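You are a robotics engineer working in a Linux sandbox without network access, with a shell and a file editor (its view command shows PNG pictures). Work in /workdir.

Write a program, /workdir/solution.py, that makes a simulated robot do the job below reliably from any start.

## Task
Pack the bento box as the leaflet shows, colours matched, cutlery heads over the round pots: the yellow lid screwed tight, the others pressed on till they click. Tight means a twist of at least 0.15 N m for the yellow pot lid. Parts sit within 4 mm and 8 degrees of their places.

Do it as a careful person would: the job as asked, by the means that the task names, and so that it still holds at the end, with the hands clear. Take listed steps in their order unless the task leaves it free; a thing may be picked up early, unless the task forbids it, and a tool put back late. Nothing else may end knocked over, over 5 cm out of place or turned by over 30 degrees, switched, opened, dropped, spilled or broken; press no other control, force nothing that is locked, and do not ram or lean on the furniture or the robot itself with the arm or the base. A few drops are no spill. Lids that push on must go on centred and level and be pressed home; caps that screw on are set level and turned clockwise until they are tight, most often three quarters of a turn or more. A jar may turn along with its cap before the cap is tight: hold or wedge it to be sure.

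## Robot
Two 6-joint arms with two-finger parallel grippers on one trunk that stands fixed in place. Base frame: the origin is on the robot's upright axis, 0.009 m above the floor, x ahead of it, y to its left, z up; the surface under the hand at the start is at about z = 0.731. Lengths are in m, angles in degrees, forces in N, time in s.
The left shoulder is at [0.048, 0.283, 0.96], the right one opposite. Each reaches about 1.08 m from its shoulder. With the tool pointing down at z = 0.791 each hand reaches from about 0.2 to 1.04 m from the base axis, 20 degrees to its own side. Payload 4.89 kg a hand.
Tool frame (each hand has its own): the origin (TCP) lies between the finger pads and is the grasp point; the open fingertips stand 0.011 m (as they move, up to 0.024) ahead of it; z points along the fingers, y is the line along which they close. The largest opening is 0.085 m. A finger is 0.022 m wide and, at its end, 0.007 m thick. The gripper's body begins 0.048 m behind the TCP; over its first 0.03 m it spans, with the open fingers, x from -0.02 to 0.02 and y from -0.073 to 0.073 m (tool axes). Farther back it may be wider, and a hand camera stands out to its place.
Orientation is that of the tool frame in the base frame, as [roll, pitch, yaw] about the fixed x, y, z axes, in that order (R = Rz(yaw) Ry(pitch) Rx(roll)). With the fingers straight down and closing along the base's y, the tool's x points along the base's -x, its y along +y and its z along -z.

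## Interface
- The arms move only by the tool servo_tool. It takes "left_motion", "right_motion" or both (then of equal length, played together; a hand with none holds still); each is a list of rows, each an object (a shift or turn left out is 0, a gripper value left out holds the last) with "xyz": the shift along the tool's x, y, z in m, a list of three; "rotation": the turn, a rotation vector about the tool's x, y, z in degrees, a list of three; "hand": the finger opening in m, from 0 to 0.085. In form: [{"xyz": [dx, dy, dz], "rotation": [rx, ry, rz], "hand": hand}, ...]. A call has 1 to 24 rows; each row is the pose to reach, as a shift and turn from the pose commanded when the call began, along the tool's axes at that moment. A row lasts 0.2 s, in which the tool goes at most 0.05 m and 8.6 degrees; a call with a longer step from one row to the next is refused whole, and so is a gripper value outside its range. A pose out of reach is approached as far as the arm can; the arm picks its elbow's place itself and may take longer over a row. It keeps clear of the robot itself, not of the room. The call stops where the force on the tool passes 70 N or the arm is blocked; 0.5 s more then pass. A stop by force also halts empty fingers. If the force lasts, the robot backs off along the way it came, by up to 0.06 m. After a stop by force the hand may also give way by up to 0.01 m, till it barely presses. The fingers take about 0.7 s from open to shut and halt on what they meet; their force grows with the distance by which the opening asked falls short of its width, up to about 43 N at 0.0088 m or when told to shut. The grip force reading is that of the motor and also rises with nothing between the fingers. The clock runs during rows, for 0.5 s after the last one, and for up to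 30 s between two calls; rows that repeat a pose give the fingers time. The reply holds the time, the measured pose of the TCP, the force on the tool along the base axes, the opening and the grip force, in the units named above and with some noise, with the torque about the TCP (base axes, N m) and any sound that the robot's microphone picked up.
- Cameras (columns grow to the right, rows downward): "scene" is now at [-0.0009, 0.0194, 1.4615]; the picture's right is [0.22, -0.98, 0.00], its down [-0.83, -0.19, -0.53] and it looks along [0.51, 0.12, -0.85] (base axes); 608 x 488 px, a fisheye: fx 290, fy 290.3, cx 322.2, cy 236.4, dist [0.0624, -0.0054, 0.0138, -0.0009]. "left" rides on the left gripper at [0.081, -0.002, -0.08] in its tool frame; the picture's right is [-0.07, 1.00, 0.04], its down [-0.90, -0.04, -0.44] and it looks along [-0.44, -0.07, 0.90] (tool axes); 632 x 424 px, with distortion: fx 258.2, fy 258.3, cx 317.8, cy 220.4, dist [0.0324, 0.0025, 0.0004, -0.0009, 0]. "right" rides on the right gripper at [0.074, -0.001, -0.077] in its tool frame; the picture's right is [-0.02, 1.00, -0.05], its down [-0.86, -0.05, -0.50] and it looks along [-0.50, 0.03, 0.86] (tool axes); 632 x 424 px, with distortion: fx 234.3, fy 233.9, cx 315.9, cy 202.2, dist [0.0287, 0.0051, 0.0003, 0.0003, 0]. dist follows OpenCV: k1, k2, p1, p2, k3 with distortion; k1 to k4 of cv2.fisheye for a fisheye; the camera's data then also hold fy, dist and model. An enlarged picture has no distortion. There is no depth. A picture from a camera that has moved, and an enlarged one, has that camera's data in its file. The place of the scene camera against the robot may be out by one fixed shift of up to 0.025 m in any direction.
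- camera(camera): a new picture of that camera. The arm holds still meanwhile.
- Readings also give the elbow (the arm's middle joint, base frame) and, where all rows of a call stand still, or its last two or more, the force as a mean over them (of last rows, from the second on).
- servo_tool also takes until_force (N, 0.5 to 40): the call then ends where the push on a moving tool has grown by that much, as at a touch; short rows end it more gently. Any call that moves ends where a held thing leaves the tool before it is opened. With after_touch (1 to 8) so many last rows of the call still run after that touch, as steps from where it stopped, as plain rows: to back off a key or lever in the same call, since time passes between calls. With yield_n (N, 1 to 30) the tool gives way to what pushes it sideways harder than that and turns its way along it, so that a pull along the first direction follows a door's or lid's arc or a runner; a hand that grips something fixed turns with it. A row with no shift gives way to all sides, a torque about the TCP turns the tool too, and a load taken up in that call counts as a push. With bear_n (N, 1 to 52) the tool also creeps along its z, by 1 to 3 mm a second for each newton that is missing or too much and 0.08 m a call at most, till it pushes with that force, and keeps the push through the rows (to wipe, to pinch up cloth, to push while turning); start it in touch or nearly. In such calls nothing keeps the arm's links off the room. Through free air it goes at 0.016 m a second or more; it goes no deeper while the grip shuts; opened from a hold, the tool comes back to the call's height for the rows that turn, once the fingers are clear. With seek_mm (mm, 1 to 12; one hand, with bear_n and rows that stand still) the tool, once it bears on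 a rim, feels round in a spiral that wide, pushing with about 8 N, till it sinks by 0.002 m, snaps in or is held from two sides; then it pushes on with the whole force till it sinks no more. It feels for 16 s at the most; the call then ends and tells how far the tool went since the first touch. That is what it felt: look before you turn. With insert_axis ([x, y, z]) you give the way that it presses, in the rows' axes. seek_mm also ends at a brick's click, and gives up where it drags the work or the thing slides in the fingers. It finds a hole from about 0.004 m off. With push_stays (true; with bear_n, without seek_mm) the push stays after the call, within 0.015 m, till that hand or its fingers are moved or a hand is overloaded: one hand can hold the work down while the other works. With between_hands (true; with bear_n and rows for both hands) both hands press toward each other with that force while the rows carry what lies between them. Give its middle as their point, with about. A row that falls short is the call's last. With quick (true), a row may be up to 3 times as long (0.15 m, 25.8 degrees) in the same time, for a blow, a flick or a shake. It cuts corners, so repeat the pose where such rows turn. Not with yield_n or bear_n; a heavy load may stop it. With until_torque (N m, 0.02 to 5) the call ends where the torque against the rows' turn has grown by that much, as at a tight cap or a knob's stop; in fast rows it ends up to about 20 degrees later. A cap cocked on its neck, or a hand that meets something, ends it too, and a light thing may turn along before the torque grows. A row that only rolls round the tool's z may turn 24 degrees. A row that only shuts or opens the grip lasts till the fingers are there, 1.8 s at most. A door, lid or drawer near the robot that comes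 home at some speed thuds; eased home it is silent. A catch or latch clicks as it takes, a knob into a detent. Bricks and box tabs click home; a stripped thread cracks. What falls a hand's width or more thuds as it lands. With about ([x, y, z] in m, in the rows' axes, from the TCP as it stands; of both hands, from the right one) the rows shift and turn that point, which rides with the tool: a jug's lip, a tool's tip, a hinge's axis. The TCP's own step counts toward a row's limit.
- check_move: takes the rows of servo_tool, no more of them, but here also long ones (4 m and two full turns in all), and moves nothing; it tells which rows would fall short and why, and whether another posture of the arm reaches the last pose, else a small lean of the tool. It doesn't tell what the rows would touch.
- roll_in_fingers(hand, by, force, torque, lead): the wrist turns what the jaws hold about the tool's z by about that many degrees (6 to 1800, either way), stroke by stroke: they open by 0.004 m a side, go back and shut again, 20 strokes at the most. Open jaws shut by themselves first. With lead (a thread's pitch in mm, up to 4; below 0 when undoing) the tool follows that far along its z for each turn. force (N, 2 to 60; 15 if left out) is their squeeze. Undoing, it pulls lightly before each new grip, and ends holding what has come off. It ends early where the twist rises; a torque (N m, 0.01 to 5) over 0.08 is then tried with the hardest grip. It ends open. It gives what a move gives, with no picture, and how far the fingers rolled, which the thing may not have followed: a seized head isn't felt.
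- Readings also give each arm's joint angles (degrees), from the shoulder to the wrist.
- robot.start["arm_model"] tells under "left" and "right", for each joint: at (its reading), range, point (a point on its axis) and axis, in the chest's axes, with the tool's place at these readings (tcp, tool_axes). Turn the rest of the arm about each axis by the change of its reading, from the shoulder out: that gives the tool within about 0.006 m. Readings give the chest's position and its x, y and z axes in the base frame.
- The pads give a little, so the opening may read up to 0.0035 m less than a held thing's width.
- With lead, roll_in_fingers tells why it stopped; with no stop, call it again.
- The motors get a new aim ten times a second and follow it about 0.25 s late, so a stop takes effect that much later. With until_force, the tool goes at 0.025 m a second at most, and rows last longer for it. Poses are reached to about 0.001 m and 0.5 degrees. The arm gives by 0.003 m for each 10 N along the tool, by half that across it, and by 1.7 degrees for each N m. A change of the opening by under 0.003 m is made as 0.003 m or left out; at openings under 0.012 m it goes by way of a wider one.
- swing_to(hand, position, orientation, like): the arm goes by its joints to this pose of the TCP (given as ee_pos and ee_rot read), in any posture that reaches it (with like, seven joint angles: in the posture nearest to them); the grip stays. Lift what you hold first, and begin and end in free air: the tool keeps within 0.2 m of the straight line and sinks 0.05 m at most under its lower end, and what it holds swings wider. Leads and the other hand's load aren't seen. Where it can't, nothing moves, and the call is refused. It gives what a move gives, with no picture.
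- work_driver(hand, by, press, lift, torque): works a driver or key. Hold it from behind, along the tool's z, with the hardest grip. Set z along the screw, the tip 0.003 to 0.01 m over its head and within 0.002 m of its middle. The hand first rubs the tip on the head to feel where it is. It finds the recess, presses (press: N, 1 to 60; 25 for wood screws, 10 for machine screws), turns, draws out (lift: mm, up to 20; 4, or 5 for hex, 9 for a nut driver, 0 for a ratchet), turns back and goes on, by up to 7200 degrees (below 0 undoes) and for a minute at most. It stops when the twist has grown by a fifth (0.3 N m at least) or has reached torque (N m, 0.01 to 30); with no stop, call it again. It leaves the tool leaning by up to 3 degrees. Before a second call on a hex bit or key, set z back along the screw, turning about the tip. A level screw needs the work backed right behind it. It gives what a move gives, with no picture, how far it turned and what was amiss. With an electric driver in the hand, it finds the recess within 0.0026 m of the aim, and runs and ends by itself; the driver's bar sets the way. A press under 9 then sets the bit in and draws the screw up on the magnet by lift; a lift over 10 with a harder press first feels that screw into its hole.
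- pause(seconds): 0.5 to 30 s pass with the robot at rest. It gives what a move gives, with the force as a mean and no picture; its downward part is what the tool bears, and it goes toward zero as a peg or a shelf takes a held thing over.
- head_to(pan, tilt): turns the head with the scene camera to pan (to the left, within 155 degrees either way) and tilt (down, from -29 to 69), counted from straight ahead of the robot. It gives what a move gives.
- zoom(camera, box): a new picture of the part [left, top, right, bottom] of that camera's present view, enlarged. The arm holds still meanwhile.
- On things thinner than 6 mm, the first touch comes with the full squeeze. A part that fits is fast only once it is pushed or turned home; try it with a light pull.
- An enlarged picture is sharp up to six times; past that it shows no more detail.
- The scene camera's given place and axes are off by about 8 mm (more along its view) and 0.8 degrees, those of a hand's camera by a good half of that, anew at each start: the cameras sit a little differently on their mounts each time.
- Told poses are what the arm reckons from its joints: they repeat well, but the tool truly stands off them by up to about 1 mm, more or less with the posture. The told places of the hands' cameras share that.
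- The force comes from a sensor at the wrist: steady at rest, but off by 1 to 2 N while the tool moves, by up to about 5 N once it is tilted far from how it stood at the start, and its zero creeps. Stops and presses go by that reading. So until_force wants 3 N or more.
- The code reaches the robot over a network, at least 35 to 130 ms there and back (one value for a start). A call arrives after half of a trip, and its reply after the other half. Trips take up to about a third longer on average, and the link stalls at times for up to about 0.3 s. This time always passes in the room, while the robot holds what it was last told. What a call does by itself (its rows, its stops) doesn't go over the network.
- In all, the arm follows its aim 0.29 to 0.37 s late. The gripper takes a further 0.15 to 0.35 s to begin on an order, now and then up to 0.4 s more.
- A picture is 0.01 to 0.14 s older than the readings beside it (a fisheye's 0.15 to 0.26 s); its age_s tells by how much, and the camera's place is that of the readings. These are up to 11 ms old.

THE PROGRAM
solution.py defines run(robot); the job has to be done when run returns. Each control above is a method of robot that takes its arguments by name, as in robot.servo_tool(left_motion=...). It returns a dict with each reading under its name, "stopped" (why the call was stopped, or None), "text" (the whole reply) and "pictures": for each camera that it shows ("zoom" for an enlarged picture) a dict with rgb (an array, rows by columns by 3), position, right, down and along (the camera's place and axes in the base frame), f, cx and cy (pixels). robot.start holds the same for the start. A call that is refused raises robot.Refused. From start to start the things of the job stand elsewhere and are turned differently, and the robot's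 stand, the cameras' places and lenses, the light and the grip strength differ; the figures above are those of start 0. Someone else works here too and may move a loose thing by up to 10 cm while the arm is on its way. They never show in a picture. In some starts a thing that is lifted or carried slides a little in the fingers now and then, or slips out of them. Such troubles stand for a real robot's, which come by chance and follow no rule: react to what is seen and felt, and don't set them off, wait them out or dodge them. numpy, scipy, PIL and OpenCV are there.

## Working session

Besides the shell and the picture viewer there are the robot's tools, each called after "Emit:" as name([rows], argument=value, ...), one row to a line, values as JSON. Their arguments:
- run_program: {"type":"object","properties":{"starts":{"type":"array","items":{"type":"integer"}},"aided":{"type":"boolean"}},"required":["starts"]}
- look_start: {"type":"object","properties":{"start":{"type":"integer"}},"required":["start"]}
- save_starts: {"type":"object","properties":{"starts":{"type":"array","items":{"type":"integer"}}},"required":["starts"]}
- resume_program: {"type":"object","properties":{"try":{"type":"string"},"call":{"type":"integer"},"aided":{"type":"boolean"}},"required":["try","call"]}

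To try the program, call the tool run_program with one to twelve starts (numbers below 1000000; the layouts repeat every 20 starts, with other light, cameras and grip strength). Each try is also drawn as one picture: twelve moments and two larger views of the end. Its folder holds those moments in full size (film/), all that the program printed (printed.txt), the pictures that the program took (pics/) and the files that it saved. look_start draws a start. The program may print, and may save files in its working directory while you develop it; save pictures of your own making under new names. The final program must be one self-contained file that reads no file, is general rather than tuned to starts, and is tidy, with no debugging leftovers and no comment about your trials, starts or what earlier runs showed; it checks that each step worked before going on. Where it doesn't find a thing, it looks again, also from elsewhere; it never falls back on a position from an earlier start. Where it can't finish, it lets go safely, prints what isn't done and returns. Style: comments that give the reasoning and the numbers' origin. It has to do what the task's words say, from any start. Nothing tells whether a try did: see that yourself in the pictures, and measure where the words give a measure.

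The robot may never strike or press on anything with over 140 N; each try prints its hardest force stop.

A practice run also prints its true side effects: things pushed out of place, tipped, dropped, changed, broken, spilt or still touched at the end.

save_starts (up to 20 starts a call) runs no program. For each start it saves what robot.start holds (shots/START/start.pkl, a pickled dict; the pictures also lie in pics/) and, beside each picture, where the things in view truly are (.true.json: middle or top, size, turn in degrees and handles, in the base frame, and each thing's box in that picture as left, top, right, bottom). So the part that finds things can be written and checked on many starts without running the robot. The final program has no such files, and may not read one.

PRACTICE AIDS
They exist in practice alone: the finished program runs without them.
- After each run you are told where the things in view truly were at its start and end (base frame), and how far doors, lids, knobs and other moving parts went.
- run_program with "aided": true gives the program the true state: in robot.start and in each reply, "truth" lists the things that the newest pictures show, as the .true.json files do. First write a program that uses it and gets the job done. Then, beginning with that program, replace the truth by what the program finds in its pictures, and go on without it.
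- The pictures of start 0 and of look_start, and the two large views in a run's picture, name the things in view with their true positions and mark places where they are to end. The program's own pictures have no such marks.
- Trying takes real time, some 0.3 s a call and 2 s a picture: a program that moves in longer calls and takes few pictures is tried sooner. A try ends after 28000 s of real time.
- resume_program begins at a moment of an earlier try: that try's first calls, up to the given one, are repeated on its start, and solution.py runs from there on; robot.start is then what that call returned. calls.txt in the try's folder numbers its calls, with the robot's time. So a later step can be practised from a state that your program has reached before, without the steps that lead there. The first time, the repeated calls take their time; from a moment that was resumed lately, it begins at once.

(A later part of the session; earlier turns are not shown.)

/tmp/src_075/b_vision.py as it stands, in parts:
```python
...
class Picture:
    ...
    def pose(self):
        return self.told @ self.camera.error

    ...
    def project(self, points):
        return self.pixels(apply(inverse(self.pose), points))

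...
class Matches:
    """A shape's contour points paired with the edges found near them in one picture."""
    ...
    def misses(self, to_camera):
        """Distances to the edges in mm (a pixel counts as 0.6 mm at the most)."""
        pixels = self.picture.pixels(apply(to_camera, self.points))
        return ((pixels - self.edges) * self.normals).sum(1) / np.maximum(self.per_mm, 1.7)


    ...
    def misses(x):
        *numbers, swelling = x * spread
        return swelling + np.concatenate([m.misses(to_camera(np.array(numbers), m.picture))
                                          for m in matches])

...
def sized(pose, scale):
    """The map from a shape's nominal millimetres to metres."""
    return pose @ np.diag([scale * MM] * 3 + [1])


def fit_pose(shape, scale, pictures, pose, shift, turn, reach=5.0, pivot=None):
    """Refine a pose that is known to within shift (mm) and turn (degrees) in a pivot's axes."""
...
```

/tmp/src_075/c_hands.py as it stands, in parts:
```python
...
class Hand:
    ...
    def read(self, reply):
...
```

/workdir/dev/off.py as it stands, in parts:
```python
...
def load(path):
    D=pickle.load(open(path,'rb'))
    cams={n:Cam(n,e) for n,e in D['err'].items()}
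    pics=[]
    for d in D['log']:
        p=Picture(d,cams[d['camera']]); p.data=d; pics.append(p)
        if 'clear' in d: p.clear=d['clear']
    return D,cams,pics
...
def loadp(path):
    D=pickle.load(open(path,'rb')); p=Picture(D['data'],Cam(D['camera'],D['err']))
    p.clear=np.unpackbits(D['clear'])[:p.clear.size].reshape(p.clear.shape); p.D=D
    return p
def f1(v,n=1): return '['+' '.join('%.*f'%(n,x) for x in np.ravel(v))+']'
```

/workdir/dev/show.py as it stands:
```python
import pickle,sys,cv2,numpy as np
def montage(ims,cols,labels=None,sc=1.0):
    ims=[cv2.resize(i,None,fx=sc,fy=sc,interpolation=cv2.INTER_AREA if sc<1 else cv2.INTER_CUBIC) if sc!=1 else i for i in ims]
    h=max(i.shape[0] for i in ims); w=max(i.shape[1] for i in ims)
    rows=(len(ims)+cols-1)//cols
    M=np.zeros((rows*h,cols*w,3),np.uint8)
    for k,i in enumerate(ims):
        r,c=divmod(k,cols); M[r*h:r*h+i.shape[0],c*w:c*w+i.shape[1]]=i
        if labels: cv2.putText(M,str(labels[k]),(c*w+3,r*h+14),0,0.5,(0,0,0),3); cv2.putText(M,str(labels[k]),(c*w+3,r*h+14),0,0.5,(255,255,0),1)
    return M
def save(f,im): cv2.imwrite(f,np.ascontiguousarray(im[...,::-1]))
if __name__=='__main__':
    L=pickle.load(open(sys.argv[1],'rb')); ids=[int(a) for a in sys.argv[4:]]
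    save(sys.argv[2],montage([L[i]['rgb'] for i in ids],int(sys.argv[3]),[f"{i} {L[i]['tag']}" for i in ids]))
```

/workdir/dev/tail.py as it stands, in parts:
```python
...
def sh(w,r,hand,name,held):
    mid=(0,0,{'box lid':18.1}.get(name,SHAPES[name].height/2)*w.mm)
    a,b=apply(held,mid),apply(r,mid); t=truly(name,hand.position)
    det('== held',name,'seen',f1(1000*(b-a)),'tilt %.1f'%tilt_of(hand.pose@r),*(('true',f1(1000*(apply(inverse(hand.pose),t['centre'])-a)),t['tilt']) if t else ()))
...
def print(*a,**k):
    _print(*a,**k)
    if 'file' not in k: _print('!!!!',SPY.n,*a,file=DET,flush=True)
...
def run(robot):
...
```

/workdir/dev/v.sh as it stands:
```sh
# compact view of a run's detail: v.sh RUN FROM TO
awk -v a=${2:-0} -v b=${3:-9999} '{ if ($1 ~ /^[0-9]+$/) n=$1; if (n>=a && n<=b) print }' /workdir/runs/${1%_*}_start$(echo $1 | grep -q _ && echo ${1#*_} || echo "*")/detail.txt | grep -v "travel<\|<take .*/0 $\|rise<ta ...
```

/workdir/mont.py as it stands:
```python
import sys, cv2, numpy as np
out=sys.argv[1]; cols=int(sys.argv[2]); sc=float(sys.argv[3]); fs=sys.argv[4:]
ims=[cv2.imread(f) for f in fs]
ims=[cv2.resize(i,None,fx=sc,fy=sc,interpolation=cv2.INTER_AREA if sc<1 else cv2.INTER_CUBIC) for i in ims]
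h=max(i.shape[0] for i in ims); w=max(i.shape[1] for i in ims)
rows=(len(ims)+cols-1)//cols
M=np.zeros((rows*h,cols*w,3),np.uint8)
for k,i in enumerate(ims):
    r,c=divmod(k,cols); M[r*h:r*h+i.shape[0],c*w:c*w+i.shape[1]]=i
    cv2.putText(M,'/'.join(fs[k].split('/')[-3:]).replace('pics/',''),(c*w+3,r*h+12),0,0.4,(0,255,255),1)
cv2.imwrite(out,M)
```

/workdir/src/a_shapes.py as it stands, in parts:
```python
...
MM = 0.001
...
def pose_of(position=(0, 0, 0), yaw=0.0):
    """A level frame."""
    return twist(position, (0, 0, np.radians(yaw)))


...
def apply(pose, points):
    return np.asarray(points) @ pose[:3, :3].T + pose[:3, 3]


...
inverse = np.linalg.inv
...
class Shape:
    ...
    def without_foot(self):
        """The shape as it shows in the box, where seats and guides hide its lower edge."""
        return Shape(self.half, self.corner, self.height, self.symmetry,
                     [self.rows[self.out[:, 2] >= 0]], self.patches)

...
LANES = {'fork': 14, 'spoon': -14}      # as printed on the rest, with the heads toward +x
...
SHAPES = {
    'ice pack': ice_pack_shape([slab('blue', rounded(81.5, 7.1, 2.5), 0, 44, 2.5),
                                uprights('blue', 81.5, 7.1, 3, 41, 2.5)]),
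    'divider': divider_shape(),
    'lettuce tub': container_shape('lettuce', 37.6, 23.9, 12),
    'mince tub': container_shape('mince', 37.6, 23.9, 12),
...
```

View /tmp/m.png

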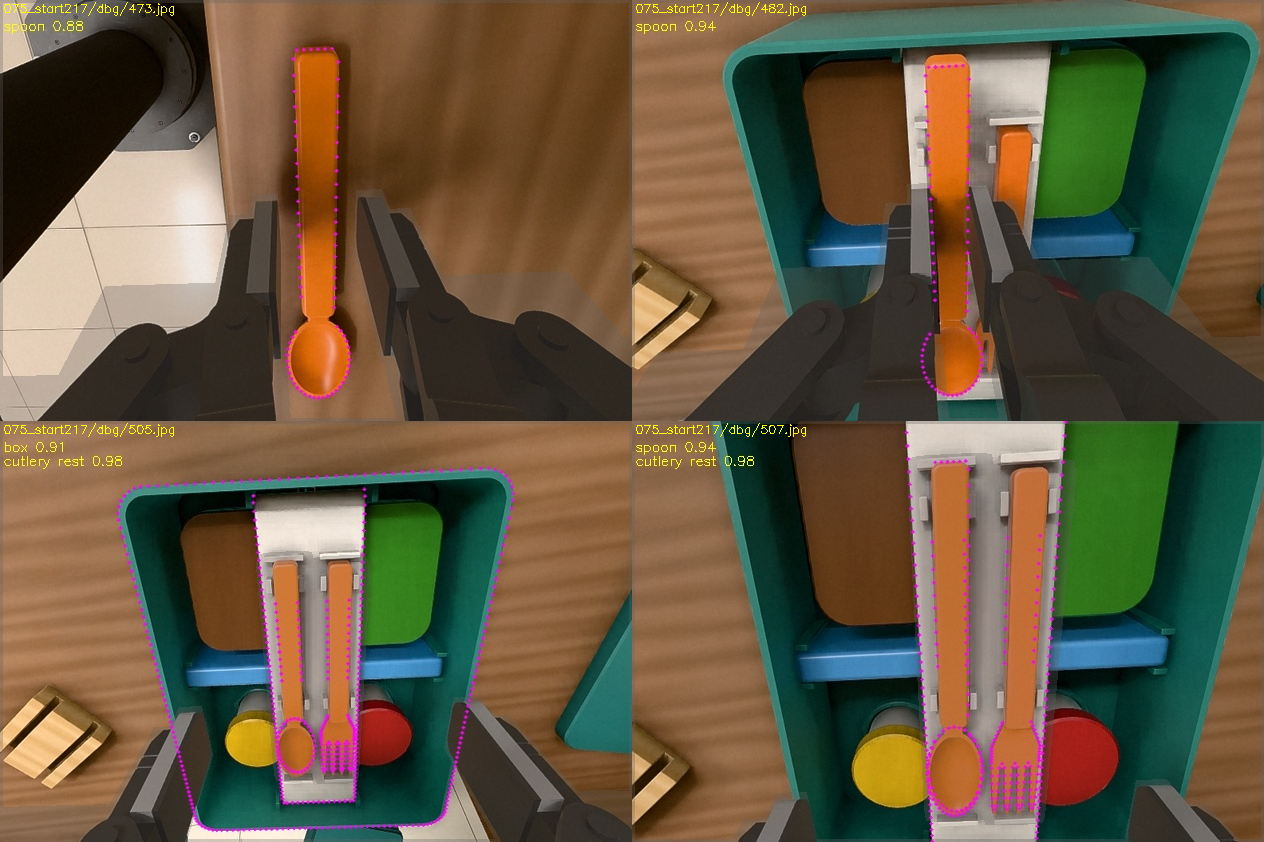

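```bash
cd /workdir && cat dev/held.py; python3 - <<'E'
import glob,re,numpy as np
rows=[]
for d in sorted(glob.glob('/workdir/runs/0[4-9]*_start*')):
    try: L=open(d+'/detail.txt').read()
    except Exception: continue
    for m in re.finditer(r' (\d+) fit inspect (spoon|fork) (\S+) d \[(\S+) (\S+) \S+\].*\n(?: +\d+ fit rides_on_stop \S+ (\S+) d \[(\S+) \S+ (\S+)\] \[\S+ (\S+) .*\n)?',L):
        rows.append((float(m[4]),d[14:],m[1],m[2],m[3],m[5],m[6],m[7],m[8],m[9]))
rows.sort(); a=np.array([r[0] for r in rows]); print(len(a),np.percentile(a,(2,10,50,90,98)))
for r in rows[:10]+rows[-10:]: print(r)
H=[]
for d in sorted(glob.glob('/workdir/runs/0[5-9]*_start*')):
    try: L=open(d+'/detail.txt').read()
    except Exception: continue
    for m in re.finditer(r' (\d+) fit held .*\n== held ([a-z ]+) seen \[(\S+) (\S+) (\S+)\] tilt (\S+)',L):
        H.append((d[14:],m[1],m[2],float(m[3]),float(m[5]),m[6]))
print(len(H))
for h in H:
    if abs(h[3])>1.6: print(h)
E
```

```text
exec(open('/workdir/dev/off.py').read())
import re as R
from multiprocessing import Pool
TN={'spoon':'travel spoon','fork':'travel fork','green lid':'green tub lid','brown lid':'brown tub lid','red lid':'red pot lid','yellow lid':'yellow pot lid','box lid':'bento lid'}
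def job(run):
    S=pickle.load(open(glob.glob(run+'/state/*.pkl')[0],'rb')); out=[]; prev=None
    for m in R.finditer(r'(\d+) fit held ([a-z ]+) \d\.\d\d|== (approach)',open(run+'/detail.txt').read()):
        if m[3]: prev=None; continue
        if prev: continue
        prev=n=int(m[1]); name=m[2]
        if len(sys.argv)>2 and name not in sys.argv[2:]: continue
        p=loadp(f'{run}/dbg/{n:03d}.pkl')
        class Rb: start=S['start']
        h=Hand(Rb,p.camera.name); h.pose=p.told@inverse(h.mount); h.look=lambda *a,**k:p
        w=Packer.__new__(Packer); w.scale=S['d']['scale']
        held=inverse(h.pose)@p.D['fits'][0][2]; held[:3,:3]=held[:3,:3].round(); held[1,3]=0
        t=min((t for t in p.D['truth'] if t['name']==TN.get(name,name)),key=lambda t:np.linalg.norm(t['centre']-h.position))
        mid=(0,0,{'box lid':18.1}.get(name,SHAPES[name].height/2)*w.mm)
        slid=np.linalg.norm(apply(h.pose@held,mid)-t['centre'])>0.003
        for off in ((0,0,0),) if slid else ((0,0,0),(0,0,-7.5),(0,0,-4),(5,0,-4)):
            try:
                r=w.sight_held(h,name,pose_of(np.multiply(off,MM))@held)
                e=1000*(apply(r,mid)-apply(inverse(h.pose),t['centre'])); tl=tilt_of(h.pose@r)
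            except Setback: e=np.full(3,99.);tl=0
            out.append((name,off,run[-11:],n,e,tl-t['tilt']))
    return out
if __name__=='__main__':
    runs=[r for r in sorted(glob.glob('/workdir/runs/'+sys.argv[1]+'_*')) if not r.endswith('022_start29')]
    res=sum(Pool(2).map(job,runs),[])
    for name in SHAPES:
        rs=[r for r in res if r[0]==name]
        if not rs: continue
        bad=[r for r in rs if abs(r[4][0])>2.5 or abs(r[4][2])>3 or abs(r[5])>2]
        print(name,len(rs),'bad',len(bad),'still',sum(r[1]==(0,0,0) for r in bad),'down',sum(r[1][0]==0 for r in bad),*['%s:%d %s %s %.0f;'%(r[2].replace('start',''),r[3],r[1][::2],f1(r[4][::2],0),r[5]) for r in sorted(bad,key=lambda r:(r[1][0]!=0,r[1]!=(0,0,0)))[:3]])
129 [-2.62  -1.12  -0.1    0.7    1.144]
(-5.1, '061_start173', '514', 'spoon', '0.86', '-0.1', '0.89', '0.1', '-0.1', '0.1')
(-4.5, '061_start173', '519', 'spoon', '0.80', '-0.7', '0.80', '0.6', '-1.2', '0.9')
(-2.9, '075_start217', '507', 'spoon', '0.94', '0.2', '0.94', '-0.0', '0.0', '-0.0')
(-2.4, '061_start167', '515', 'fork', '0.92', '0.8', '0.99', '-0.8', '0.7', '-0.5')
(-2.3, '075_start203', '483', 'spoon', '0.90', '-0.8', '0.87', '0.8', '-0.4', '0.3')
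(-2.0, '061_start173', '548', 'spoon', '0.95', '-0.1', '0.95', '0.0', '-0.1', '0.1')
(-1.7, '049_start162', '516', 'spoon', '0.76', '0.3', '0.72', '1.3', '-1.0', '0.7')
(-1.7, '064_start188', '501', 'spoon', '0.90', '0.4', '0.89', '-0.2', '0.4', '-0.3')
(-1.5, '064_start183', '455', 'fork', '0.79', '-0.7', '0.77', '-0.1', '0.6', '-0.4')
(-1.4, '064_start178', '468', 'spoon', '0.93', '-0.5', '0.93', '-0.1', '0.1', '-0.1')
(0.9, '041_start38', '522', 'fork', '0.89', '-0.2', '0.89', '-0.4', '0.3', '-0.2')
(0.9, '049_start148', '513', 'spoon', '0.80', '0.4', '0.83', '0.2', '-0.2', '0.2')
(0.9, '073_start180', '647', 'spoon', '0.84', '-0.3', '0.85', '-0.2', '0.2', '-0.2')
(0.9, '075_start219', '517', 'fork', '0.91', '-0.6', '0.88', '-0.4', '0.4', '-0.3')
(1.1, '041_start33', '505', 'fork', '0.90', '0.1', '0.92', '-0.2', '0.1', '-0.1')
(1.1, '061_start169', '543', 'spoon', '0.81', '-0.1', '0.85', '0.1', '-0.3', '0.2')
(1.1, '075_start214', '462', 'spoon', '0.74', '0.2', '0.87', '-1.5', '1.0', '-0.8')
(1.2, '049_start153', '497', 'spoon', '0.84', '0.2', '0.88', '-0.4', '0.4', '-0.3')
(1.4, '048_start134', '461', 'spoon', '0.85', '0.5', '0.88', '-2.0', '1.3', '-1.1')
(2.2, '061_start177', '511', 'spoon', '0.89', '0.1', '0.84', '-0.1', '0.1', '-0.1')
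539
('061_start177', '500', 'spoon', 3.5, -1.6, '0.6')
('064_start179', '122', 'divider', 1.8, 0.1, '0.2')
('075_start204', '66', 'ice pack', -2.4, 0.2, '0.4')
('075_start217', '482', 'spoon', -2.8, 2.4, '0.2')
```

```bash
cd /workdir && cat > dev/held2.py <<'E'
# cutlery in the hand: misses of the nominal fit at the handle's end and at the head
exec(open('/workdir/dev/off.py').read())
import re,types,os
from multiprocessing import Pool
cv2.setNumThreads(1)
def job(run):
    try: L=open(run+'/detail.txt').read(); S=pickle.load(open(glob.glob(run+'/state/*.pkl')[0],'rb'))
    except Exception: return []
    out=[];prev=None
    for m in re.finditer(r'(\d+) fit held ([a-z ]+) \d\.\d\d d \[(.*?)\] \[(.*?)\]|== (approach)',L):
        if m[5]: prev=None; continue
        if prev: continue
        prev=n=int(m[1]); name=m[2]
        if name not in LANES or not os.path.exists(f'{run}/dbg/{n:03d}.pkl'): continue
        p=loadp(f'{run}/dbg/{n:03d}.pkl'); _,s,po,su=p.D['fits'][0]
        T=inverse(p.pose)@sized(po,s); M=Matches(SHAPES[name],p,T,2.0); e=M.misses(T)
        out.append((run[14:],n,name,su,[np.median(e[M.sides==k]) if (M.sides==k).any() else np.nan for k in range(4)],m[3]))
    return out
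R=sum(Pool(2).map(job,sorted(glob.glob('/workdir/runs/0[5-9]*_start*'))),[])
for name in LANES:
    a=np.array([[r[3],*r[4]] for r in R if r[2]==name]); print(name,len(a),np.nanpercentile(a,(0,10,50,90,100),axis=0).round(2))
for r in R:
    if r[3]<0.86: print(r[0],r[1],r[2],'%.2f'%r[3],f1(r[4],2),r[5])
E
OMP_NUM_THREADS=1 python3 dev/held2.py; grep -h "== held" runs/0[4-9]*_start*/detail.txt | awk '{s=$0; sub(/.*\[/,"",s); sub(/\].*/,"",s); split(s,a," "); if (a[3]>2.5) print}' | head -40
```

```text
fork 37 [[ 0.78 -1.51 -0.11 -1.76 -0.08]
 [ 0.8  -0.26 -0.07 -0.77 -0.05]
 [ 0.89 -0.03  0.01 -0.06  0.01]
 [ 0.96  0.21  0.08  0.38  0.1 ]
 [ 0.98  0.31  0.16  0.88  0.16]]
spoon 38 [[ 0.57 -0.23 -0.23 -0.83 -0.26]
 [ 0.77 -0.08 -0.05 -0.61 -0.05]
 [ 0.91  0.11  0.05  0.02  0.06]
 [ 0.99  0.26  0.17  0.26  0.17]
 [ 1.    1.17  0.36  0.79  0.47]]
061_start166 451 spoon 0.77 [0.30 0.14 0.79 0.12] -0.3 0.1 -0.2
061_start170 458 fork 0.78 [-1.24 -0.07 -0.06 -0.05] -0.5 -0.2 -0.2
061_start171 471 spoon 0.83 [0.09 0.02 -0.70 0.01] -0.3 0.2 0.1
061_start172 525 spoon 0.78 [0.32 0.36 0.34 0.47] -1.8 0.1 -0.2
061_start173 484 spoon 0.84 [-0.08 -0.09 -0.75 -0.07] -2.3 0.6 -0.1
061_start173 535 spoon 0.57 [1.17 -0.23 -0.21 -0.26] 0.3 0.1 -0.2
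061_start173 586 fork 0.80 [-0.10 -0.02 -1.49 0.01] 0.6 0.7 0.1
061_start174 446 spoon 0.84 [0.14 0.17 -0.32 0.30] -0.3 0.5 0.1
061_start175 525 fork 0.84 [-0.03 0.04 -0.74 0.02] -0.2 0.2 -0.0
061_start177 500 spoon 0.71 [nan 0.05 -0.73 0.07] -0.7 -0.3 -0.0
064_start179 448 fork 0.81 [-0.14 -0.01 -0.11 -0.08] 0.5 0.2 0.2
064_start180 452 spoon 0.85 [-0.04 -0.03 -0.83 0.02] -0.8 -0.2 0.3
064_start183 439 fork 0.78 [0.31 0.04 0.88 0.11] -0.2 0.3 -0.3
064_start184 449 spoon 0.77 [0.16 0.08 0.60 0.01] 0.3 -0.2 -0.2
064_start185 446 spoon 0.73 [-0.23 0.19 0.17 0.15] -0.4 -0.5 -0.1
064_start188 461 fork 0.81 [-0.09 -0.04 -0.72 0.05] -0.1 -0.0 -0.1
073_start180 491 fork 0.85 [-0.26 -0.05 -0.91 0.01] -0.7 0.0 0.1
075_start202 480 fork 0.83 [-0.17 0.05 -0.08 0.00] -0.3 -0.3 0.2
075_start217 453 fork 0.78 [-0.81 -0.03 -0.06 -0.04] -0.3 -0.2 -0.2
075_start217 482 spoon 0.83 [0.08 0.02 -0.57 0.03] -0.9 0.1 -0.1
075_start219 506 fork 0.81 [-1.51 -0.03 -0.08 -0.04] -1.0 0.4 0.2
== held brown lid seen [0.2 0.3 3.4] tilt 0.3 true [0.2 0.1 3.6] 0
== held cutlery rest seen [-0.8 0.0 9.5] tilt 0.2 true [-0.6 -0.3 8.7] 1
== held spoon seen [-0.5 0.5 3.1] tilt 0.2
== held spoon seen [-0.7 -0.0 3.4] tilt 3.4
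== held fork seen [0.1 0.1 6.8] tilt 0.3
== held divider seen [0.1 0.2 3.2] tilt 0.2
== held dressing pot seen [-0.3 0.3 3.3] tilt 0.2
== held cutlery rest seen [-0.7 -0.1 9.4] tilt 0.1
== held spoon seen [-0.2 0.3 3.5] tilt 2.3
== held ice pack seen [0.5 -0.2 3.6] tilt 0.1
== held ice pack seen [0.3 -0.7 3.7] tilt 0.3
== held divider seen [0.1 -0.2 2.9] tilt 0.1
== held spoon seen [-0.1 -0.2 3.7] tilt 3.4
== held box lid seen [1.6 -0.1 6.0] tilt 0.7
== held spoon seen [-0.3 0.2 2.8] tilt 0.2
== held spoon seen [0.0 -0.1 4.2] tilt 2.2
== held ice pack seen [0.2 0.0 3.5] tilt 0.3
== held divider seen [0.1 -0.1 4.6] tilt 0.2
== held cutlery rest seen [-0.4 -0.1 8.0] tilt 0.2
== held ice pack seen [0.4 -0.0 3.6] tilt 0.1
== held green lid seen [0.6 0.6 5.4] tilt 2.7
== held ice pack seen [-0.0 -0.4 3.3] tilt 0.1
```

```bash
cd /workdir && cat dev/x_stop.py; cat > dev/ride.py <<'E'
# two-view fit of cutlery in its lane
exec(open('/workdir/dev/off.py').read())
import re,types,os
from multiprocessing import Pool
cv2.setNumThreads(1)
def job(run):
    try: L=open(run+'/detail.txt').read()
    except Exception: return []
    out=[]
    for m in re.finditer(r' (\d+) fit inspect (spoon|fork) (\S+) d \[(\S+) .*? at \[(.*?)\] (\S+)',L):
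        n=int(m[1]); name=m[2]
        try: ps=[loadp(f'{run}/dbg/{k:03d}.pkl') for k in (n-2,n)]
        except Exception: continue
        s=ps[1].D['fits'][0][1]; pose=pose_of(np.array(m[5].split(),float)/1000,float(m[6])); sh=SHAPES[name].without_foot()
        for p in ps:   # undo the mask of the piece itself
            hull=cv2.convexHull(p.project(apply(sized(pose,s),sh.hull+3*np.sign(sh.hull)*(1,1,0))).astype(np.int32)); cv2.fillConvexPoly(p.clear,hull,1); p.clear[:3]=p.clear[-3:]=0
        r=[]
        for end in (-1,1):
            piv=pose@pose_of((end*75*s*MM,0,0))
            t,su=fit_pose(sh,s,ps,pose,(2,2,0),(0,3,2),3.0,pivot=piv)
            r+=[-end*150*t[2,0],su]
        t,su=fit_pose(sh,s,ps,pose,(2,2,3),(0,3,2),3.0)
        r+=[*(1000*(apply(sized(t,s),[(75,0,0),(-75,0,0)])[:,2]-pose[2,3])),su]
        out.append((run[14:],n,name,float(m[4]),r))
    return out
R=sum(Pool(2).map(job,sorted(glob.glob('/workdir/runs/0[4-9]*_start*'))),[])
for name in LANES:
    a=np.array([r[4] for r in R if r[2]==name]); print(name,len(a)); print(np.percentile(a,(0,5,50,95,100),axis=0).round(2))
for r in R:
    if max(r[4][0],r[4][2],r[4][4],r[4][5])>2.5 or abs(r[3])>2: print(*r[:4],f1(r[4],2))
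E
OMP_NUM_THREADS=1 python3 dev/ride.py
```

```text
P=PARTS['fork']; keep=P.places,P.proud
P.places,P.proud=[(3.2,14,8,0)],4.5
_lg=Packer.let_go
def lg(self,hand,name,_lg=_lg,P=P,keep=keep):
    _lg(self,hand,name)
    if name=='fork': P.places,P.proud=keep
Packer.let_go=lg
w.pack()
fork 65
[[-5.66  0.57 -8.08  0.56 -4.38 -7.89  0.59]
 [-2.78  0.67 -5.5   0.73 -3.74 -5.47  0.72]
 [-0.22  0.89 -1.16  0.89 -0.4  -1.31  0.89]
 [ 1.68  0.96  1.84  0.95  1.69  2.38  0.95]
 [ 5.26  0.98  5.9   0.99  5.46  3.24  0.97]]
spoon 64
[[-2.67  0.58 -7.32  0.55 -2.49 -5.89  0.59]
 [-1.85  0.67 -3.49  0.62 -1.25 -3.17  0.71]
 [ 0.31  0.79 -0.22  0.79  0.38 -0.24  0.81]
 [ 1.99  0.86  7.54  0.91  2.13  7.03  0.91]
 [ 2.87  0.91  8.28  0.95  2.71  8.07  0.97]]
040_start16 481 fork 0.7 [5.26 0.71 5.90 0.73 5.46 -0.05 0.72]
041_start38 471 spoon -0.2 [2.87 0.85 1.19 0.79 2.64 2.48 0.83]
048_start131 481 spoon 0.3 [2.46 0.86 -1.73 0.80 2.71 -0.68 0.86]
048_start134 461 spoon 1.4 [0.30 0.78 3.38 0.81 -0.21 3.17 0.81]
049_start163 469 spoon -0.4 [-2.67 0.72 5.72 0.73 -1.94 4.52 0.79]
049_start164 498 spoon -0.0 [1.47 0.75 2.62 0.77 1.35 1.54 0.77]
054_start163 494 fork -0.3 [-3.21 0.66 0.79 0.75 -4.31 2.69 0.72]
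054_start163 542 spoon -0.3 [1.09 0.67 4.05 0.55 0.40 2.71 0.59]
057_start163 584 spoon -0.8 [-2.26 0.68 5.30 0.68 -1.30 5.33 0.72]
061_start167 515 fork -2.4 [1.04 0.93 -2.59 0.90 0.50 -2.12 0.88]
061_start171 483 spoon 0.7 [0.86 0.85 1.00 0.85 2.59 2.63 0.92]
061_start173 514 spoon -5.1 [-0.42 0.81 8.28 0.92 -0.25 7.73 0.90]
061_start173 519 spoon -4.5 [1.14 0.69 7.61 0.95 0.19 7.15 0.97]
061_start173 548 spoon -2.0 [-0.34 0.88 7.19 0.91 -0.54 6.34 0.93]
061_start177 511 spoon 2.2 [0.21 0.82 0.73 0.85 0.20 0.76 0.81]
063_start163 627 fork -0.3 [-3.01 0.67 1.87 0.76 -4.38 3.24 0.73]
063_start163 655 spoon -0.6 [-2.62 0.58 7.75 0.66 0.56 8.07 0.71]
064_start183 488 spoon -0.9 [-1.86 0.64 5.69 0.58 -2.49 2.25 0.70]
075_start203 483 spoon -2.3 [-0.46 0.71 7.79 0.85 -0.01 7.98 0.85]
075_start217 507 spoon -2.9 [-1.42 0.81 5.09 0.91 -0.57 5.09 0.90]
075_start219 572 spoon -0.2 [2.12 0.77 4.39 0.67 1.86 1.31 0.73]
075_start231 531 fork -0.7 [1.78 0.90 1.68 0.83 1.82 2.74 0.92]
```

```bash
cd /workdir && ls runs/075_start203 runs/075_start203/film; W=170 sh dev/v.sh 075_203 445 484 | grep -v "fit held" | cut -c1-170; python3 mont.py /tmp/m.png 3 0.75 runs/075_start203/dbg/483.jpg runs/061_start173/dbg/548.jpg runs/063_start163/dbg/655.jpg runs/064_start183/dbg/488.jpg runs/075_start219/dbg/572.jpg runs/040_start16/dbg/481.jpg
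```

```text
runs/075_start203:
calls.txt
dbg
detail.txt
film
film.png
pics
printed.txt
solution.py
state

runs/075_start203/film:
00_0s.png
01_44s.png
02_69s.png
03_114s.png
04_176s.png
05_247s.png
06_308s.png
07_428s.png
08_529s.png
09_729s.png
10_857s.png
11_977s.png
 447 fit find_box box 0.73 d [0.1 0.2 -0.0] [0.0 0.0 -0.0] at [556.4 -26.3 742.9] -167.7
448 l move<inspect 3 p [543.4 -43.3 890.8] [-179.8 -0.1 12.1] F [1.5 -0.6 1.3] T [0.08 0.23 0.03] w 85.3/0 
 449 fit inspect fork 0.84 d [-0.0 -0.2 0.0] [0.0 0.0 0.2] at [560.7 -39.7 801.0] -167.7
 452 fit find_box box 0.82 d [-0.0 -0.4 0.6] [0.0 0.0 -0.0] at [556.3 -25.8 743.5] -167.7
453 l move<inspect 4 p [577.8 -119.4 890.9] [179.9 0.0 102.2] F [0.3 -0.4 1.0] T [0.04 0.06 0.01] w 85.3/0 
 454 fit inspect fork 0.90 d [-0.0 0.6 0.0] [0.0 0.0 0.1] at [560.8 -40.1 801.0] -167.8
 454 fit rides_on_stop fork 0.92 d [-0.1 -0.0 0.2] [0.0 -0.2 -0.0] at [560.9 -40.1 801.2] -167.8
 452 fit remeasure cutlery rest 0.79 d [0.5 -0.0 0.0] [0.0 0.0 -0.0] at [556.7 -25.5 792.7] -167.9
==== state 454 left [['spoon']] cpu 50
 457 search spoon [0.89 0.89 0.70 0.37 0.22 0.15] [339.0 88.1 743.0] -96.6
 457 search overturned spoon [0.82 0.81 0.75 0.72 0.21 0.17] [339.0 87.8 743.4] -96.6
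 457 fit way_up other 0.68 d [0.1 -0.1 0.0] [0.0 0.0 -0.0] at [339.0 88.0 742.9] -96.6
 459 search spoon [0.91 0.89 0.69 0.49 0.22 0.16] [338.9 88.3 743.4] -96.6
 459 search overturned spoon [0.79 0.75 0.74 0.43 0.21 0.19] [338.9 88.0 743.6] -96.5
 459 fit way_up other 0.68 d [0.1 -0.1 0.0] [0.0 0.0 0.0] at [338.8 88.2 742.9] -96.6
== approach spoon [338.9 88.3 742.9] -96.6 merit 8.2 room 37.5
 462 fit take spoon 0.88 d [0.5 0.1 0.0] [0.0 0.0 0.0] at [338.9 87.8 742.9] -96.6
 459 fit take spoon 0.99 d [-0.2 0.0 1.1] [0.0 0.0 0.0] at [338.9 87.9 744.0] -96.6
464 l fingers<grips<take 2 p [341.4 110.6 769.9] [180.0 0.0 -96.6] F [0.6 -0.3 1.5] T [0.04 0.08 0.02] w 12.4/37 
465 l move<rise<lift 5 p [341.1 110.6 789.8] [180.0 0.0 -96.6] F [0.9 -0.9 0.6] T [0.12 0.13 0.01] w 12.4/37 
466 l move<lift<bring_in 7 p [341.5 110.4 856.1] [180.0 0.1 -96.6] F [0.5 -0.3 0.7] T [0.04 0.07 0.01] w 12.4/37 
 468 fit find_box box 0.82 d [0.1 0.4 0.7] [0.0 0.0 0.0] at [556.3 -26.2 743.7] -167.7
469 l move<sight<set_in 2 p [542.6 -14.0 855.4] [179.9 0.2 -167.6] F [1.1 0.0 0.4] T [0.00 0.15 0.02] w 12.4/37 
 468 fit remeasure cutlery rest 0.64 d [-0.0 0.4 0.0] [0.0 0.0 -0.1] at [556.8 -26.2 792.7] -168.0
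== held spoon seen [0.3 -0.4 -0.8] tilt 0.2
472 l move<set_in<bring_in 3 p [577.3 -6.5 855.3] [179.9 0.2 -167.6] F [0.3 -0.1 0.7] T [0.00 0.04 0.01] w 12.4/37 
473 l feel<lower 5 p [577.1 -6.5 839.1] [179.9 0.2 -167.6] F [0.7 -0.1 1.3] T [0.01 0.10 0.03] w 12.4/36 
474 l feel<set_down<lower 11 p [576.8 -6.4 827.8] [-179.9 0.1 -168.0] F [1.3 -0.7 1.7] T [0.09 0.13 0.01] w 12.4/37 stopped in row 11 
== lower spoon True off [-0.1 0.3 0.1] [0.1 -0.1 0.2]
475 l fingers<let_go<bring_in 2 p [576.8 -6.4 827.8] [179.8 -0.3 -168.0] F [0.8 -0.9 1.2] T [0.11 0.12 0.02] w 15.2/0 
476 l move<withdraw<let_go 5 p [576.6 -6.5 842.5] [179.8 -0.3 -168.0] F [1.5 -0.7 1.1] T [0.10 0.22 0.00] w 15.2/0 
477 l move<rise<withdraw 3 p [576.5 -6.6 861.2] [179.8 -0.3 -168.0] F [-0.1 0.1 0.5] T [-0.02 -0.01 0.00] w 15.2/0 
 481 fit find_box box 0.74 d [0.1 0.2 0.0] [0.0 0.0 0.0] at [556.3 -26.4 743.0] -167.7
482 l move<inspect 3 p [537.3 -15.7 891.2] [-179.9 -0.1 12.0] F [1.2 -0.3 1.6] T [0.05 0.19 0.01] w 85.3/0 
 483 fit inspect spoon 0.90 d [-2.3 -0.8 0.0] [0.0 0.0 -0.1] at [556.2 -10.9 801.0] -168.1
 483 fit rides_on_stop spoon 0.87 d [0.8 0.1 -0.4] [-0.0 0.3 -0.0] at [555.4 -11.2 800.6] -168.1
 481 fit remeasure cutlery rest 1.00 d [1.0 -1.0 0.0] [0.0 0.0 0.1] at [555.6 -25.7 792.7] -167.9
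==== state 483 left [['box lid']] cpu 50
```

View /tmp/m.png

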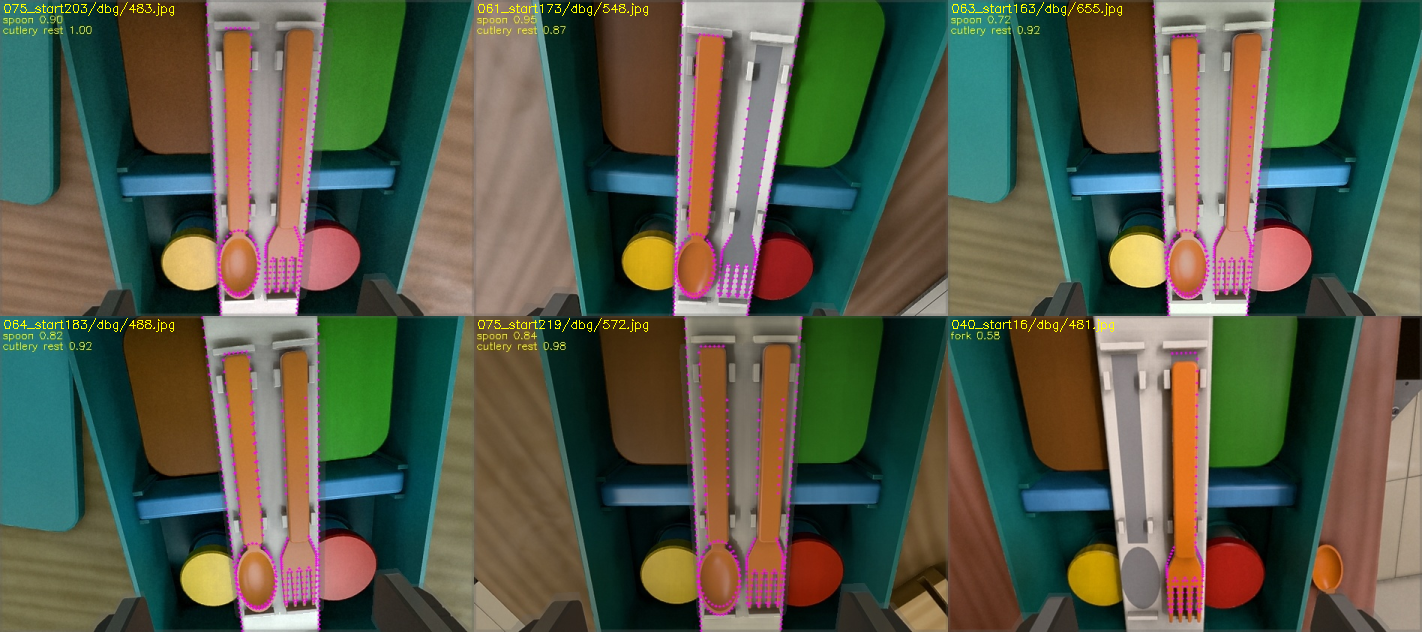

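```bash
cd /workdir && cat > /tmp/z.py <<'E'
exec(open('/workdir/dev/off.py').read())
ims=[]
for run,n in (('075_start203',449),('075_start203',483),('075_start217',507),('061_start173',548),('063_start163',655),('061_start167',515)):
    p=loadp(f'/workdir/runs/{run}/dbg/{n:03d}.pkl'); nm,s,po,su=p.D['fits'][0]
    col=[]
    for x in (-68,62):
        u,v=p.project(apply(sized(po,s),[(x,14 if nm=='spoon' else -14,4)]))[0].astype(int)
        im=np.pad(p.D['data']['rgb'],((100,100),(100,100),(0,0)))[v+100-45:v+100+45,u+100-75:u+100+75]
        col.append(cv2.resize(im,None,fx=3,fy=3,interpolation=cv2.INTER_CUBIC))
    im=np.vstack(col); cv2.putText(im,f'{run}:{n}',(3,14),0,0.5,(255,255,0),1); ims.append(im)
cv2.imwrite('/tmp/m.png',np.vstack([np.hstack(ims[:3]),np.hstack(ims[3:])])[...,::-1])
E
python3 /tmp/z.py
```

```text
(no output)
```

View /tmp/m.png

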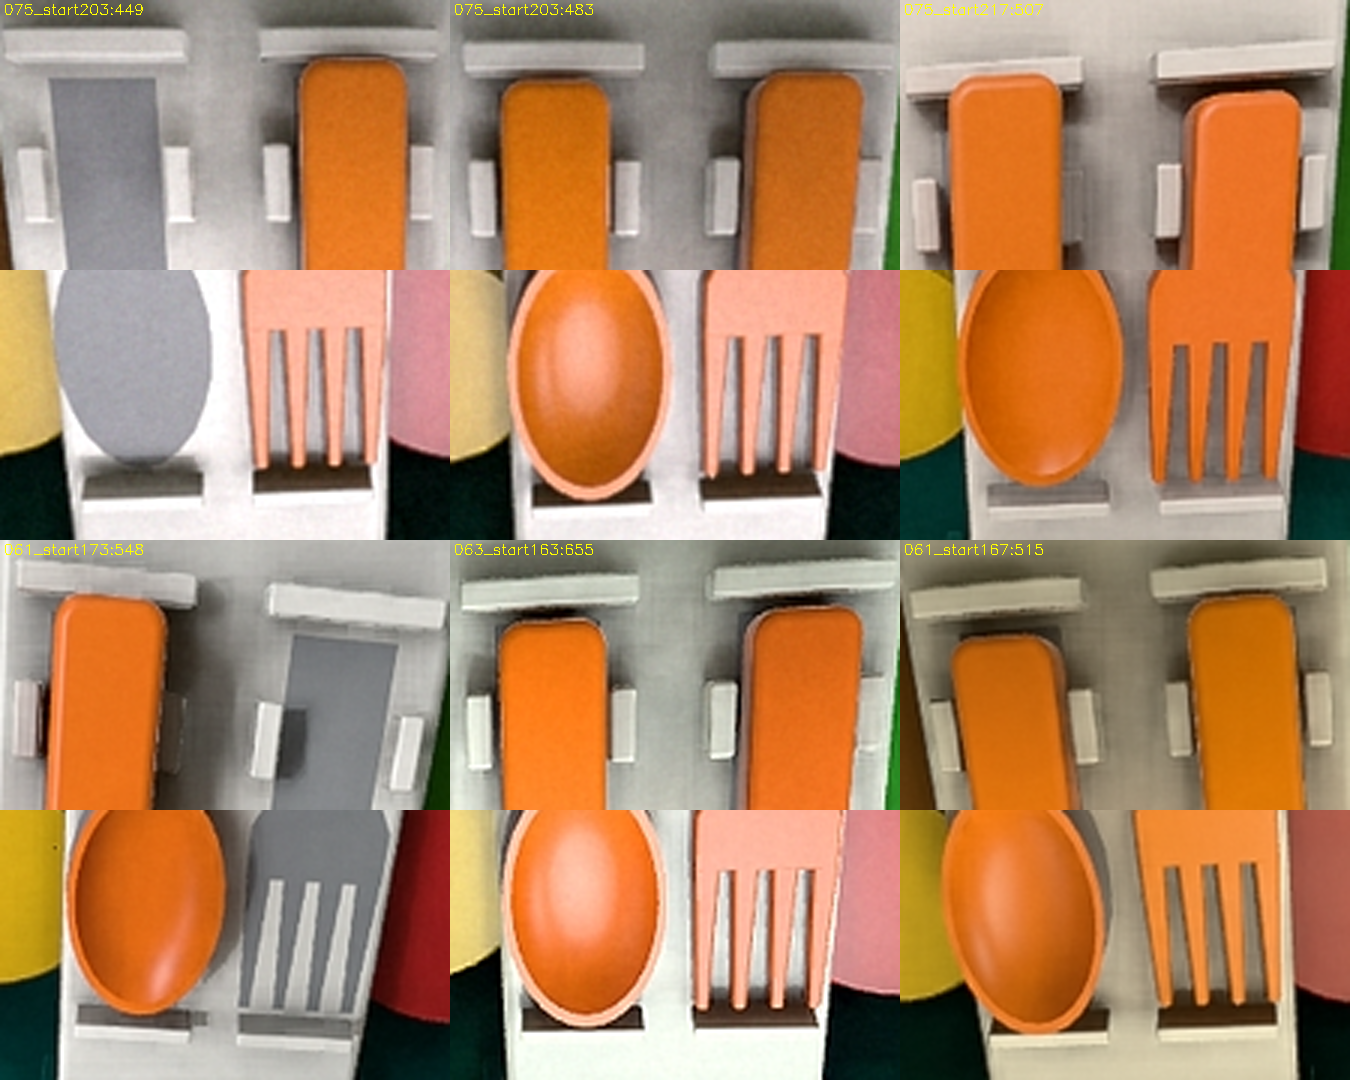

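```bash
cd /workdir && python3 - <<'E'
import glob,re,numpy as np
G={}
for d in sorted(glob.glob('/workdir/runs/0[5-9]*_start*')):
    try: L=open(d+'/detail.txt').read()
    except Exception: continue
    last={}
    for m in re.finditer(r'== lean ([a-z ]+) (\S+)',L): last[m[1]]=float(m[2])
    for k,v in last.items(): G.setdefault(k,[]).append(v)
    for m in re.finditer(r'== lower (spoon|fork|cutlery rest) True off \[\S+ \S+ (\S+)\]',L): G.setdefault('lower '+m[1],[]).append(-float(m[2]))
for k,v in G.items(): print(k,len(v),np.percentile(v,(0,5,25,50,75,95,100)).round(1))
E
W=170 sh dev/v.sh 061_173 527 548 | cut -c1-150 | grep -E "==|feel|bear|held"; cat dev/x_n.py; cat dev/cfg.json
```

```text
green lid 37 [1.  1.  1.2 1.3 1.4 1.6 1.8]
red lid 36 [0.7 1.  1.2 1.3 1.4 1.5 1.7]
yellow lid 35 [0.  0.  0.1 0.3 0.4 0.5 0.6]
lower fork 44 [-2.1 -0.4 -0.1  0.1  0.3  0.9  1.3]
lower spoon 45 [-1.3 -0.6 -0.2  0.   0.2  1.2  1.4]
brown lid 35 [1.  1.  1.2 1.2 1.4 1.5 1.5]
box lid 35 [1.4 1.5 2.  2.5 2.7 3.1 3.8]
lower cutlery rest 34 [-1.2 -0.3 -0.1  0.1  0.2  0.3  0.4]
 535 fit held spoon 0.57 d [0.3 0.1 -0.2] [0.0 0.1 -0.4] at [622.4 104.8 821.7] -65.6
 535 fit held spoon 0.75 d [0.4 0.2 -1.5] [0.0 0.0 0.1] at [622.6 104.8 820.4] -65.1
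 535 fit held spoon 0.77 d [0.5 0.2 3.4] [0.0 0.0 0.0] at [622.6 104.8 820.4] -65.2
 535 fit held spoon 0.52 d [0.2 0.3 3.3] [0.0 0.0 -0.2] at [622.6 105.1 815.2] -65.4
 535 fit held spoon 0.37 d [0.0 0.2 4.6] [0.0 0.0 0.3] at [622.3 105.2 811.5] -64.9
 535 fit held spoon 0.92 d [-2.7 0.3 5.1] [0.0 0.9 -0.1] at [621.3 107.6 823.0] -65.3
 535 fit held spoon 0.90 d [-6.4 0.3 4.3] [0.0 1.4 -0.2] at [622.2 105.6 822.2] -65.4
 535 fit held spoon 0.92 d [3.3 0.3 5.2] [0.0 1.0 -0.1] at [621.3 107.7 823.1] -65.3
== held spoon seen [0.3 0.3 -0.3] tilt 1.7
537 l feel<lower 4 p [627.8 92.9 832.5] [-179.8 1.4 115.2] F [0.4 1.1 0.1] T [-0.15 0.08 0.00] w 11.6/35 
538 l feel<set_down<lower 11 p [628.1 92.8 822.8] [-179.8 1.3 115.2] F [-0.4 0.8 1.6] T [-0.10 -0.01 -0.01] w 11.6/35 stopped in row 10 
539 l bear<set_down<lower<set_in 8 {'bear_n': 8} p [628.3 93.1 821.8] [-179.9 0.7 115.2] F [-0.3 0.5 7.6] T [0.27 0.16 0.00] w 11.6/34 
== lower spoon True off [0.2 0.4 -0.1] [0.1 0.7 0.1]
==== state 548 left [['fork']] cpu 103
w.to_do=w.to_do[:1]+[[]]*0
import builtins
full=[list(s) for s in STEPS]
k=[i for i,s in enumerate(STEPS) if w.to_do[0][0] in s][0]
w.to_do=[CFG.get('only') or w.to_do[0]]+full[k+1:]
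if CFG.get('forget'): w.loose=[]
n=len(w.to_do); tries=0
while len(w.to_do)==n and tries<8:
    tries+=1
    try: w.pack_one()
    except Setback as e:
        print(e)
        for h in w.hands: w.withdraw(h)
{"state":"/workdir/runs/064_start180/state/247.pkl","exec":"/workdir/dev/x_d.py","drops":[["green lid",[-20,20]],["red lid",[25,-10]],["yellow lid",[80,-60]],["brown lid",[-70,-65]]]}
```

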